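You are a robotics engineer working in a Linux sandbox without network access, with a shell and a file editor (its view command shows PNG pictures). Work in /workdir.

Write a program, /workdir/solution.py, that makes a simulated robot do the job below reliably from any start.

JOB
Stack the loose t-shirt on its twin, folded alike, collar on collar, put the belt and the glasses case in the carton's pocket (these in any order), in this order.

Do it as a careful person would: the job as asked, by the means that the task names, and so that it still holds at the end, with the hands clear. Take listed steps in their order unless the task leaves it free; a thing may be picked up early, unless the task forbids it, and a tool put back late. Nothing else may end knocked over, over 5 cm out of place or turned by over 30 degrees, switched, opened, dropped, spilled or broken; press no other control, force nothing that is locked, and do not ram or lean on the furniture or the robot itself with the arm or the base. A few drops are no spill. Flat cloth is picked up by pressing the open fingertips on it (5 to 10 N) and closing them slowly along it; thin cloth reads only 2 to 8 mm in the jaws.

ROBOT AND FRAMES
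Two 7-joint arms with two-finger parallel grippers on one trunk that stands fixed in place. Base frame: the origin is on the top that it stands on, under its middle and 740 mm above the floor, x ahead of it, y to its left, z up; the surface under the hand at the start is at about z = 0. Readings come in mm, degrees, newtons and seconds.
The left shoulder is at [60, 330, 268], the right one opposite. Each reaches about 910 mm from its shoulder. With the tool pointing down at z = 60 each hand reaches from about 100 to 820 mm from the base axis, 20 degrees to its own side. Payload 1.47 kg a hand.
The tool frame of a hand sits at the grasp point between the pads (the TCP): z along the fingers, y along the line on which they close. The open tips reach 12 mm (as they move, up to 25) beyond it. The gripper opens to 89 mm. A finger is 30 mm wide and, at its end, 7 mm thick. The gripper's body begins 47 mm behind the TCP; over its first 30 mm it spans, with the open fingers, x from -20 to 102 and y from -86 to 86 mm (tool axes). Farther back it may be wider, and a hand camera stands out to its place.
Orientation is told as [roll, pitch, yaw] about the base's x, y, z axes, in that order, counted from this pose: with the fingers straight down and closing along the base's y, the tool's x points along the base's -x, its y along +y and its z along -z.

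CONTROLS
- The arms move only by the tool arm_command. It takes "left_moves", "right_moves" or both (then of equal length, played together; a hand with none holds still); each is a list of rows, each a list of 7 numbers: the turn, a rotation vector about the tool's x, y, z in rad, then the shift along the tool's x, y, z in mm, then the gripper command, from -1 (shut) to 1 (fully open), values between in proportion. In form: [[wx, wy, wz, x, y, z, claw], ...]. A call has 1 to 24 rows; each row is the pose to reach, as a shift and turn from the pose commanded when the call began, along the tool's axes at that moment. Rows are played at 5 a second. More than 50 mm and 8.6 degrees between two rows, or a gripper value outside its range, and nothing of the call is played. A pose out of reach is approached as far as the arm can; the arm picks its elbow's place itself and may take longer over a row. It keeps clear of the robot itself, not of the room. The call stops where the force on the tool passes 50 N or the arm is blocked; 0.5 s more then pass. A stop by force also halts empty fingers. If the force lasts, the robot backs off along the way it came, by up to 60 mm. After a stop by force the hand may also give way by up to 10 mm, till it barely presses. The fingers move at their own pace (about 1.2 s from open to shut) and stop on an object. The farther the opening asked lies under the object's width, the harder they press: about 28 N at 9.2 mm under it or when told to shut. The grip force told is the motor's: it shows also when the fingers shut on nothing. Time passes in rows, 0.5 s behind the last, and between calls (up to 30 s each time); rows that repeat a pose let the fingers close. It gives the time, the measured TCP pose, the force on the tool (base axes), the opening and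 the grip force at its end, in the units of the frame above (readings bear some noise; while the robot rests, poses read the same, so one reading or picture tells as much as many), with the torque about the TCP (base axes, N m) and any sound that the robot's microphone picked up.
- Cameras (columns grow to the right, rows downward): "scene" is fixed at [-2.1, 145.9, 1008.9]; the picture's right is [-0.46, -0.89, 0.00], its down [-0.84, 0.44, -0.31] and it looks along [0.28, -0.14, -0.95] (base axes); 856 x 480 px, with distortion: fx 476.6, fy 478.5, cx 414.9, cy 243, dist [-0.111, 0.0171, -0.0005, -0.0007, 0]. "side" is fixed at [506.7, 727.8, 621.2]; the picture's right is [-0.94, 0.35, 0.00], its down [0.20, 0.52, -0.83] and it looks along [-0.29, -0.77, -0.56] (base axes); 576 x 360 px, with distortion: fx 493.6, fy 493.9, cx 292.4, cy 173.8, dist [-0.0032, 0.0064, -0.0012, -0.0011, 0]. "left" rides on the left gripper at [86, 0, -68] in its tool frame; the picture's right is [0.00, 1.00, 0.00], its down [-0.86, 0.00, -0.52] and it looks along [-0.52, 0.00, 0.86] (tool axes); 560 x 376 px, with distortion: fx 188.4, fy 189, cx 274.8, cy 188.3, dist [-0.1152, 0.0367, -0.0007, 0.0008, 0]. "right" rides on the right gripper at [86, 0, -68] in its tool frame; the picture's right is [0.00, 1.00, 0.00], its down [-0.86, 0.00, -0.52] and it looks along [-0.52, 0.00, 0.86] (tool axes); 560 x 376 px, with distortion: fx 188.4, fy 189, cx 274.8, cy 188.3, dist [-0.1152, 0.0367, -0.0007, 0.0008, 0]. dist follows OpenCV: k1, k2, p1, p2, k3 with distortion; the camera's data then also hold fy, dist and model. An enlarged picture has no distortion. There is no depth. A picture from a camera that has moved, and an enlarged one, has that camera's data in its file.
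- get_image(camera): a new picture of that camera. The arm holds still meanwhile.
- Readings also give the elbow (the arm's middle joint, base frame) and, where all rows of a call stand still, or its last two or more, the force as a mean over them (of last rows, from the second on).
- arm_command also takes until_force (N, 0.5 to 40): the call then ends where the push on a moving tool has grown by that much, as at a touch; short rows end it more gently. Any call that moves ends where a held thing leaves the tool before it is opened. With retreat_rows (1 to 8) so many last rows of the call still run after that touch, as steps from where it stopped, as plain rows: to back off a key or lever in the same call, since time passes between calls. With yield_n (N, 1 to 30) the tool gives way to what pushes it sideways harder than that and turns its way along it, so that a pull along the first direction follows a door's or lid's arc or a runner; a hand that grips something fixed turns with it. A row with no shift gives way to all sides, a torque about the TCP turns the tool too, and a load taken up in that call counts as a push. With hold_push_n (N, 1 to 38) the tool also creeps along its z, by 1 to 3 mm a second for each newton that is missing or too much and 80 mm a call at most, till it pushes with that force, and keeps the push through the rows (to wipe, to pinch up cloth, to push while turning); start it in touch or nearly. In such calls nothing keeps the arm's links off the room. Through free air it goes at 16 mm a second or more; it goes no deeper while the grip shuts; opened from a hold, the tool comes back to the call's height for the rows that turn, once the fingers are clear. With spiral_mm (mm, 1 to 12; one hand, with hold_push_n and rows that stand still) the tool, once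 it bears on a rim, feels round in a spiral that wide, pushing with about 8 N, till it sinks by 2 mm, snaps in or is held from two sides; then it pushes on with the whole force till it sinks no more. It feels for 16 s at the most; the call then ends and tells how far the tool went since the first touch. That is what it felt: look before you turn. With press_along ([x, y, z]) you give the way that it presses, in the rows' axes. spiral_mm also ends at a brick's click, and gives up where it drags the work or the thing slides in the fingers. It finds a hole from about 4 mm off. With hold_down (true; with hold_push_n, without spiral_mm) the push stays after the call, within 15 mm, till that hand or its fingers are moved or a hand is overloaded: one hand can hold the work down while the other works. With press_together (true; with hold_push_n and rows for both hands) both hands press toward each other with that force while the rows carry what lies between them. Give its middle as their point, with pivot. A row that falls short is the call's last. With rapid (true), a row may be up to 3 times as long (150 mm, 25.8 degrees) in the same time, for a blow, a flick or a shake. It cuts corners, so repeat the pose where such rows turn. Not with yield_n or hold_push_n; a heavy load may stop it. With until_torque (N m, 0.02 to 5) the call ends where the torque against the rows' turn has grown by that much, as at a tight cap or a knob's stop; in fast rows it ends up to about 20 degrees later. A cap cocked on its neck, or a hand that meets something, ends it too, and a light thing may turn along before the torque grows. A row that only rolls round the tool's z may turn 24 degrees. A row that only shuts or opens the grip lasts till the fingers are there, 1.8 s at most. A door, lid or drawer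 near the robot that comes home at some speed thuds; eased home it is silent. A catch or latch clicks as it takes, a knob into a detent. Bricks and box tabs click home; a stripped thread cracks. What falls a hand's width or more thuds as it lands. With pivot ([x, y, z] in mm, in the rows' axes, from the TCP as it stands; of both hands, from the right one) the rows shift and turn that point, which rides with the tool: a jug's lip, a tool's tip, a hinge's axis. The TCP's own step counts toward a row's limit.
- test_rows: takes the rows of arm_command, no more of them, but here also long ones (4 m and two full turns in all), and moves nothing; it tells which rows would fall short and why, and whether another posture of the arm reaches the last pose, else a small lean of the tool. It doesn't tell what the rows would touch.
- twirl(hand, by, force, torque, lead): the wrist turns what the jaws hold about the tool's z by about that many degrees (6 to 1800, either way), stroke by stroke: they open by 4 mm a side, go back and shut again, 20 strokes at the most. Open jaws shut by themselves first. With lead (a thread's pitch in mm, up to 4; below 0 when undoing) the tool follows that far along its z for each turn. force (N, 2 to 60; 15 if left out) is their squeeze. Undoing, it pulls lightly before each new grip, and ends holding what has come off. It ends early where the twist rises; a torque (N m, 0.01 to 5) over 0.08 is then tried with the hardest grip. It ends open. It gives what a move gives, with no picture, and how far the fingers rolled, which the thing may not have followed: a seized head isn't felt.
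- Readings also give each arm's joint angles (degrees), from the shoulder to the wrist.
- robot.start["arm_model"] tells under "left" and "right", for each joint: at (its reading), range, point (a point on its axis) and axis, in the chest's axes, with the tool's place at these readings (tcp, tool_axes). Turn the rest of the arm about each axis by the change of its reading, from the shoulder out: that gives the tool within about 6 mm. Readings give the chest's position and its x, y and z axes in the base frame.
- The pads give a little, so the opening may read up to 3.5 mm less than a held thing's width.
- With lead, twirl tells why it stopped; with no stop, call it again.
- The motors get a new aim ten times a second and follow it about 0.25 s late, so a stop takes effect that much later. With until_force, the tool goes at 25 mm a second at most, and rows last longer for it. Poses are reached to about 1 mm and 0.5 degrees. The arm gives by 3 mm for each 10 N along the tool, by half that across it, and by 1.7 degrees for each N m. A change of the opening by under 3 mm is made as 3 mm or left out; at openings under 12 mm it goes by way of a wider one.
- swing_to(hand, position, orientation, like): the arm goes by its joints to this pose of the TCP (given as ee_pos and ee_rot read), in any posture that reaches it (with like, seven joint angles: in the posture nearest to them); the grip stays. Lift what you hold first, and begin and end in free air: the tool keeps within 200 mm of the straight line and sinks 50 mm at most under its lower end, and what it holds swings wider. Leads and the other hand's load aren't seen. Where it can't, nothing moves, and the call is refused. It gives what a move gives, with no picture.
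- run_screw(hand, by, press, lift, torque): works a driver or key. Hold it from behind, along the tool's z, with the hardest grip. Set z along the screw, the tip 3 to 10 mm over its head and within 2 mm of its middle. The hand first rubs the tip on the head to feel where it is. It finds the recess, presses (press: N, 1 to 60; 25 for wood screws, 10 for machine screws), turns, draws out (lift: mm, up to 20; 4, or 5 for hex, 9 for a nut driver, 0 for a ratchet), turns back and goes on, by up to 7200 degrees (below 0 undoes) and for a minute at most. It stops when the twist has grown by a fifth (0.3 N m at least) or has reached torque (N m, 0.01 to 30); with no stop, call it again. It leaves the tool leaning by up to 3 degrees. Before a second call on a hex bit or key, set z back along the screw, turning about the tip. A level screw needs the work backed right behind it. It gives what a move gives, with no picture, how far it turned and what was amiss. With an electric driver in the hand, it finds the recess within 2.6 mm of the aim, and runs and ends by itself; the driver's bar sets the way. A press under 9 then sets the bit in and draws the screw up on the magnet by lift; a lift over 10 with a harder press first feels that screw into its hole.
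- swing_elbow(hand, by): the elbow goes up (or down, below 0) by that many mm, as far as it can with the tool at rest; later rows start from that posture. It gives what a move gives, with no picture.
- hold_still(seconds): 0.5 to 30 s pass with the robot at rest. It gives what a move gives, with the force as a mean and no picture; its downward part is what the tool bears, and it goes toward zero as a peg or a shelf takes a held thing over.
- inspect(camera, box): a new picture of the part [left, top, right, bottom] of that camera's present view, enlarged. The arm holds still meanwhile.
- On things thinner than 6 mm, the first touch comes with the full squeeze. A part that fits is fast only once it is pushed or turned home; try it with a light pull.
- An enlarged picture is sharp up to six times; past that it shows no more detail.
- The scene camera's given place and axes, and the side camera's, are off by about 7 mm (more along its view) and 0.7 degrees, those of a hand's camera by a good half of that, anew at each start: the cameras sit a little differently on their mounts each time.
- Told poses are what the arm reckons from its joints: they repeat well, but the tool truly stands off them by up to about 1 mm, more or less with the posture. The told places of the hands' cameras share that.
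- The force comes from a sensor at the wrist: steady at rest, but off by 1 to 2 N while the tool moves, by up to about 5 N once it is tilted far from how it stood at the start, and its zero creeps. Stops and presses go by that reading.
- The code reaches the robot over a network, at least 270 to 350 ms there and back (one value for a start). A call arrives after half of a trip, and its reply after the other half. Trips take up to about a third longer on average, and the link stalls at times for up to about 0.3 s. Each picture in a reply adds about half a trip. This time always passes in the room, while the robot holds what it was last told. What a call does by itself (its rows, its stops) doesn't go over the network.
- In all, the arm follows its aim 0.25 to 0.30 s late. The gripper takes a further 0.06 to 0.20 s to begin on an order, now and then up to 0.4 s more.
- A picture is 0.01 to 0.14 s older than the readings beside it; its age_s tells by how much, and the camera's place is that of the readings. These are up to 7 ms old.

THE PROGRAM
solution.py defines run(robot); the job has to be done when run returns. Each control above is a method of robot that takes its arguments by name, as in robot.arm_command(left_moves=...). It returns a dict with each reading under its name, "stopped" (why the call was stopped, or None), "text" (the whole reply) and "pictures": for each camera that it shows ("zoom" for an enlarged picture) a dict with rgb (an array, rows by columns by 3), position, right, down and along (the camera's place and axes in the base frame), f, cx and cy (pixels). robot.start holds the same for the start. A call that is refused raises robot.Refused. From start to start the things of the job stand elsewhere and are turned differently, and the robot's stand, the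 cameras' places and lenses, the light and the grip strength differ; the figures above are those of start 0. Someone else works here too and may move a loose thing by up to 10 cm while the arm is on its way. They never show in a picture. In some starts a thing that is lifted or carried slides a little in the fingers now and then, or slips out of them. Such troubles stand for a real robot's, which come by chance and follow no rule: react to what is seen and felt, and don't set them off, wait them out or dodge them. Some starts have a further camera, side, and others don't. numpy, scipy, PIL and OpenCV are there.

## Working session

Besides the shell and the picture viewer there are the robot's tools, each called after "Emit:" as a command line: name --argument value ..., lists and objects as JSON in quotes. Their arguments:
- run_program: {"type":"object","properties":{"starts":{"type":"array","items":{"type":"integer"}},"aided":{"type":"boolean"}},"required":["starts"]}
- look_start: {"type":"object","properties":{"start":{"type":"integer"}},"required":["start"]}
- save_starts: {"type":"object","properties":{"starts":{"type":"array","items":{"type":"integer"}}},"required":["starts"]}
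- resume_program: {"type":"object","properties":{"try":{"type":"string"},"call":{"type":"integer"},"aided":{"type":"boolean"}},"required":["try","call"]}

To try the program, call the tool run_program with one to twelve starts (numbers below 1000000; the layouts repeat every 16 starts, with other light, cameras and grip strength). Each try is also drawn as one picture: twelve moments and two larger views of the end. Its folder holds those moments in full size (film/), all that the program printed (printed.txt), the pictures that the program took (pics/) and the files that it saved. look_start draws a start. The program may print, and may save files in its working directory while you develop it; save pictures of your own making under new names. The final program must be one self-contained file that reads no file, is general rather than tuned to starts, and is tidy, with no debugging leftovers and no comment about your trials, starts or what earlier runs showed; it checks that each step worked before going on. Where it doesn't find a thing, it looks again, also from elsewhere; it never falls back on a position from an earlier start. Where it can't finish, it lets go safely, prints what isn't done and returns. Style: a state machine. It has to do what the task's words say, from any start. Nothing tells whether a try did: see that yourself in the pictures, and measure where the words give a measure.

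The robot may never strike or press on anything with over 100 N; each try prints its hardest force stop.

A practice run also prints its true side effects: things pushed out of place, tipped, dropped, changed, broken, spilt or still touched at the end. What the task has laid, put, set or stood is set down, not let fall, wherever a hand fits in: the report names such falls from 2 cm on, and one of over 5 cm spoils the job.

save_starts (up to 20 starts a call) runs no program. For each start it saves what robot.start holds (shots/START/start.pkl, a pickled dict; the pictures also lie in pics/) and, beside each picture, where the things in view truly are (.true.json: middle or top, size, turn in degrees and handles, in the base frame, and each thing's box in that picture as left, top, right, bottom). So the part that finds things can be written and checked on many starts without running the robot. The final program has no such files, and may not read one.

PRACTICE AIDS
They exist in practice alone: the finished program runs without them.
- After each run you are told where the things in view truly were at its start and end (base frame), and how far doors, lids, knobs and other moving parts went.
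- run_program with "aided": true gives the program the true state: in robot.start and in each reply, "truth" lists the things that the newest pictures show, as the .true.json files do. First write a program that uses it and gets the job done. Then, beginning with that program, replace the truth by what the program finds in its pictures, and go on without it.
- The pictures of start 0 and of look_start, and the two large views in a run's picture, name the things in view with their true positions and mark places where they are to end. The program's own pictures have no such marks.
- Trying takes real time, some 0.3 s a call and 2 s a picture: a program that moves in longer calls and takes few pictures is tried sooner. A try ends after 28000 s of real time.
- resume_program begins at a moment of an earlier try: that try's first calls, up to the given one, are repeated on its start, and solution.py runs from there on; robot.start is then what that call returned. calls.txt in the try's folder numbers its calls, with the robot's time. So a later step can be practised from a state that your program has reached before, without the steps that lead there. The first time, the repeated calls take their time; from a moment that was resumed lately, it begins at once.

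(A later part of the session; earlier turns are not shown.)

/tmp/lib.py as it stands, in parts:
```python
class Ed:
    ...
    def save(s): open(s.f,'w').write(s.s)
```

View /tmp/a.png

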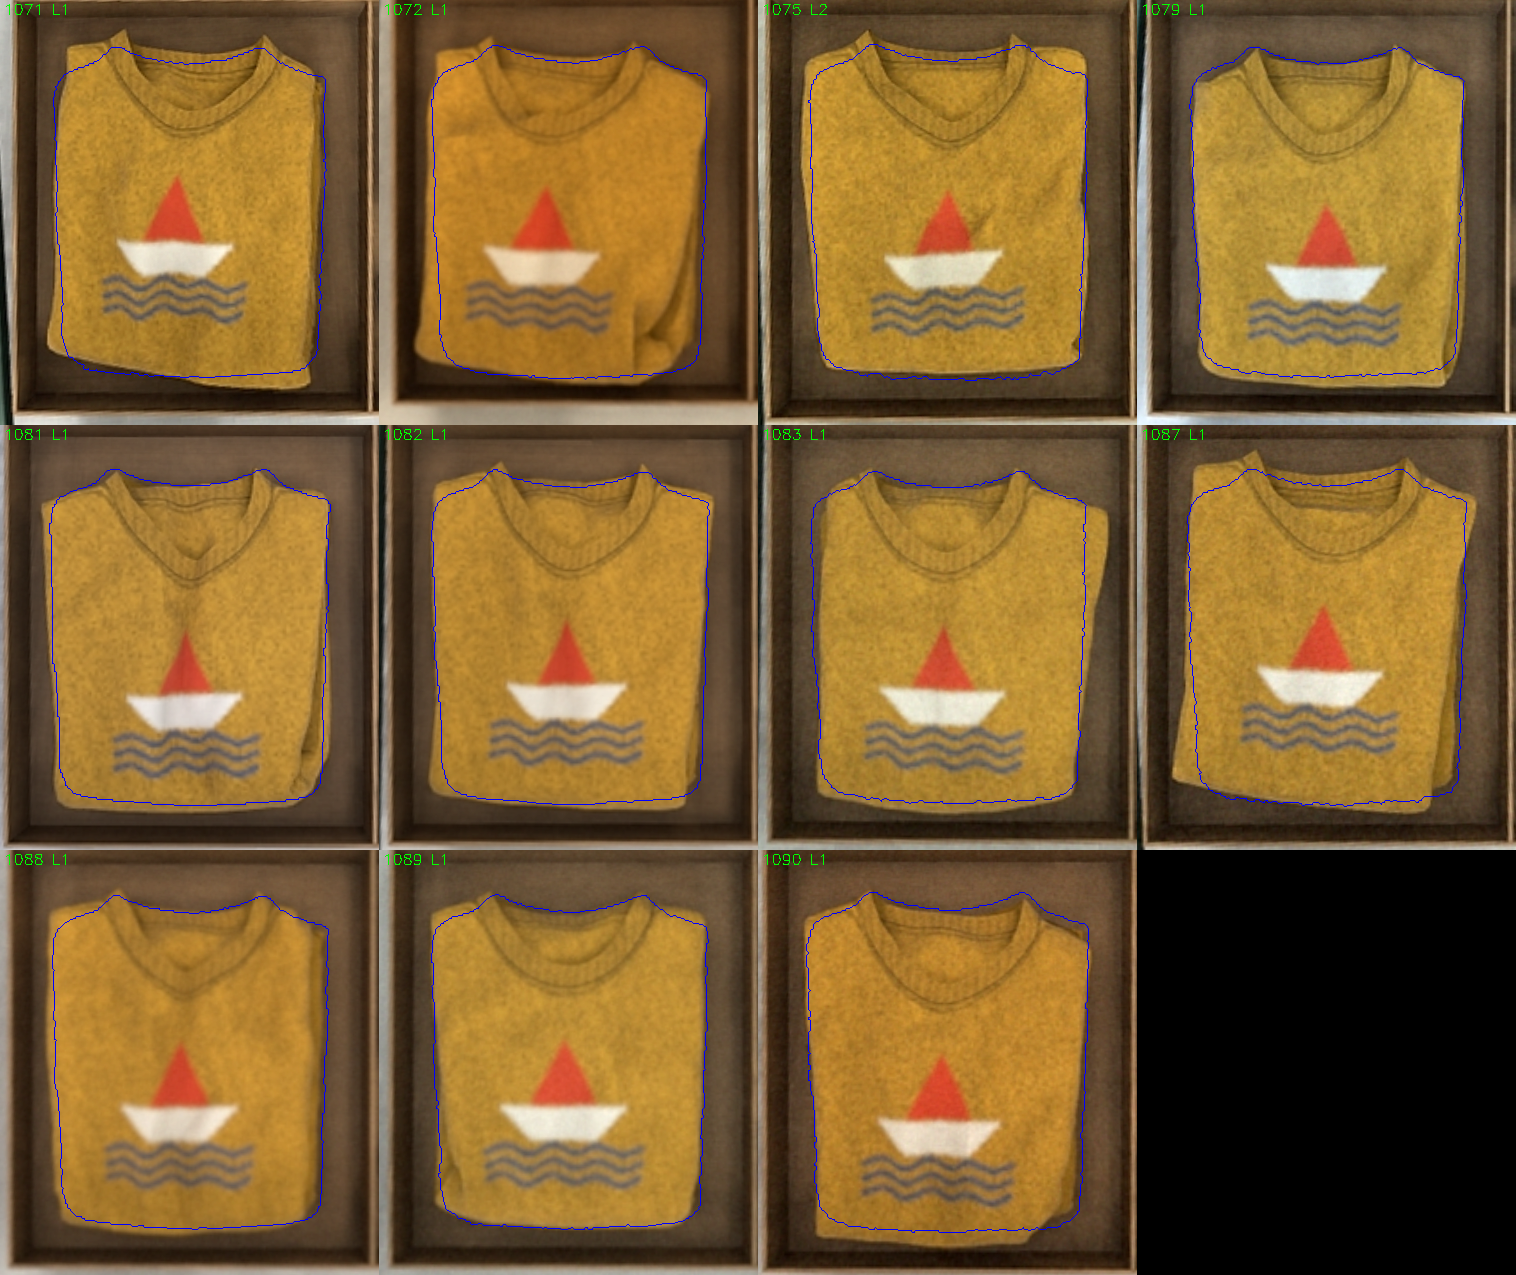

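```bash
cd /workdir && ls runs/042_start1083 runs/042_start1083/film && python3 - <<'E'
import glob
from PIL import Image, ImageDraw
ds=sorted(glob.glob('runs/042_*'))
im=Image.open(ds[0]+'/film.png'); print(im.size)
tiles=[]
for d in ds:
    f=sorted(glob.glob(d+'/pics/*.png'))[-1]
    t=Image.open(f).convert('RGB'); t.thumbnail((480,400))
    ImageDraw.Draw(t).text((4,4),d[-4:]+' '+f.split('/')[-1],fill=(0,255,0)); tiles.append(t)
W=Image.new('RGB',(480*4,400*3))
for i,t in enumerate(tiles): W.paste(t,(480*(i%4),400*(i//4)))
W.save('/tmp/b.png')
E
grep -n "open(\|LOG\|truth\|imwrite\|\.save(\|pickle" solution.py; grep -n "#" solution.py | head -40; wc -l solution.py; cmp solution.py dev/final_042.py && echo same
```

```text
runs/042_start1083:
calls.txt
film
film.png
pics
printed.txt
solution.py

runs/042_start1083/film:
00_0s.png
01_28s.png
02_51s.png
03_79s.png
04_108s.png
05_130s.png
06_164s.png
07_195s.png
08_245s.png
09_307s.png
10_362s.png
11_431s.png
(1280, 1000)
622:    # Finding things
718:    # Laying the shirt out
839:    # Folding
895:    # Stacking
1036:    # Filling the pocket
1146:    # Trouble
1215 solution.py
same
```

View /tmp/b.png

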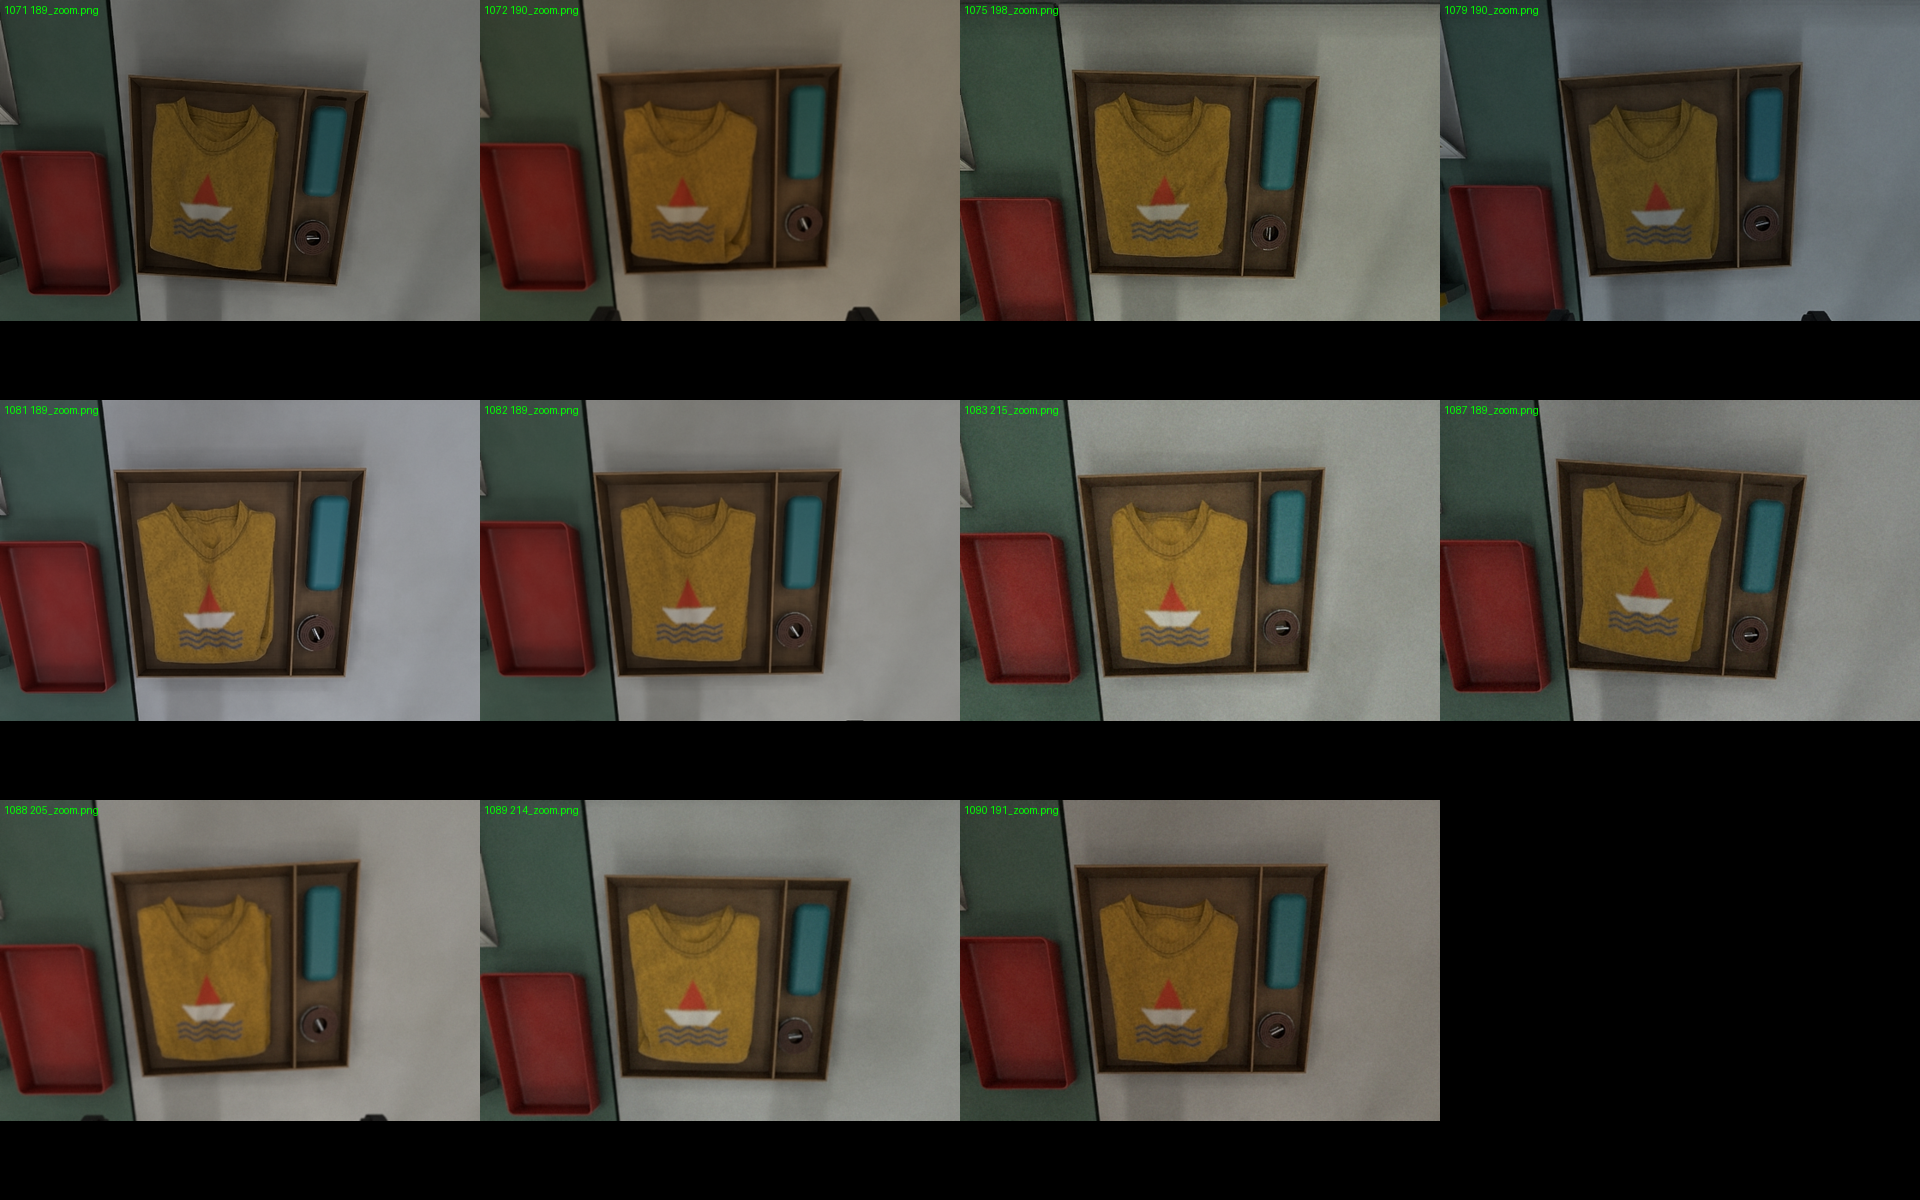

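```bash
cd /workdir && head -5 runs/042_start1088/calls.txt | cut -c1-220; for d in runs/042_*; do echo "$d $(grep -ci 'left the tool\|slip\|leaves\|thud' $d/calls.txt)"; done; diff <(awk '{print $3,$4}' runs/042_start1072/calls.txt | cut -c1-30) <(awk '{print $3,$4}' runs/042_start1088/calls.txt| cut -c1-30) | head -5
```

```text
1 3.3 s swing_to
2 7.0 s swing_to
3 7.4 s get_image
4 8.7 s arm_command
5 9.1 s get_image
runs/042_start1071 0
runs/042_start1072 0
runs/042_start1075 0
runs/042_start1079 0
runs/042_start1081 0
runs/042_start1082 0
runs/042_start1083 0
runs/042_start1087 0
runs/042_start1088 0
runs/042_start1089 0
runs/042_start1090 0
51a52,66
> s arm_command
> s arm_command
> s arm_command
> s inspect
```

View /workdir/runs/042_start1088/film.png

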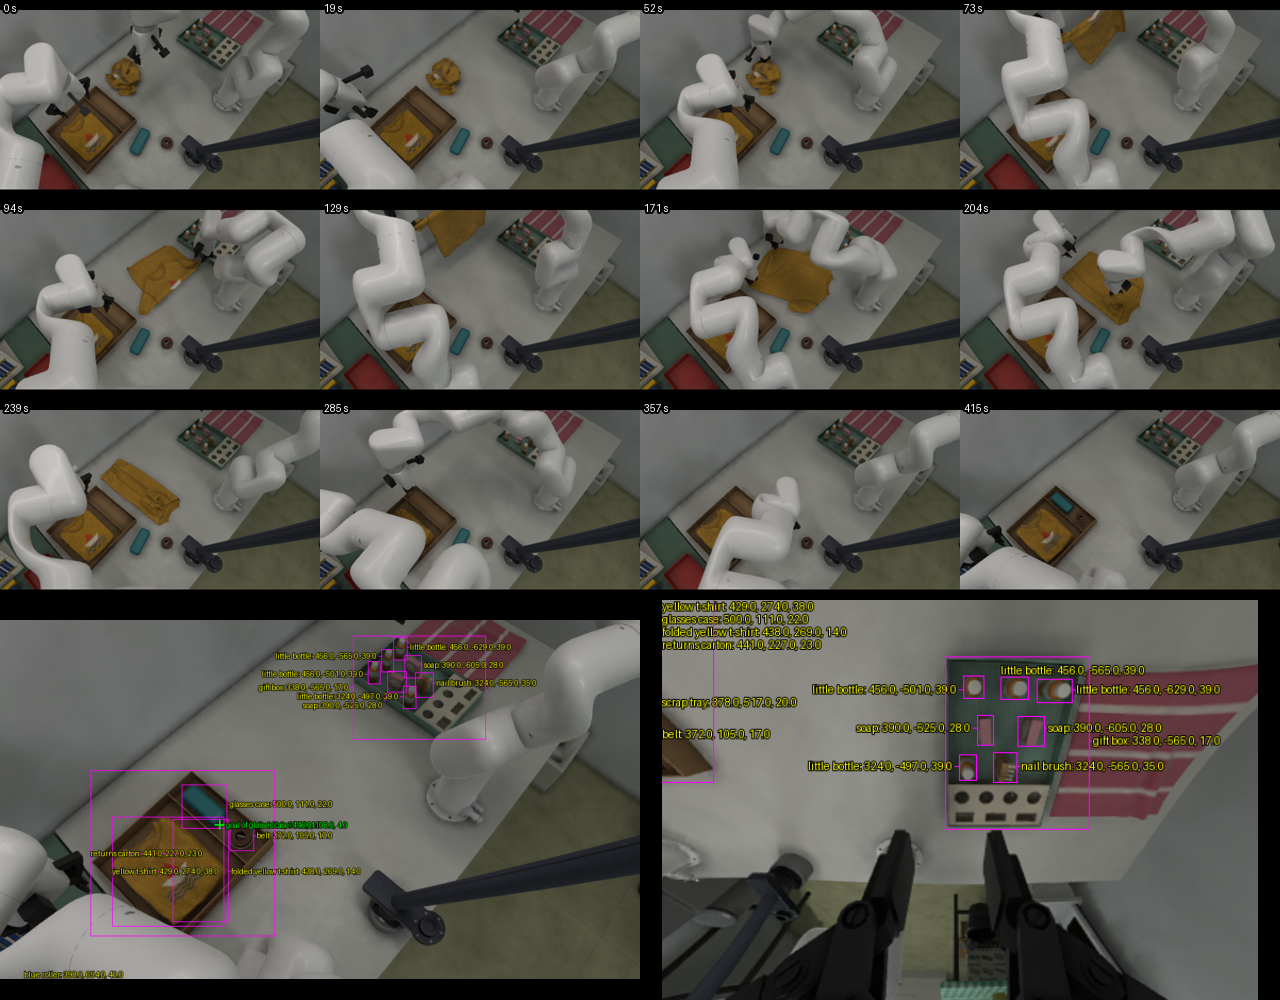

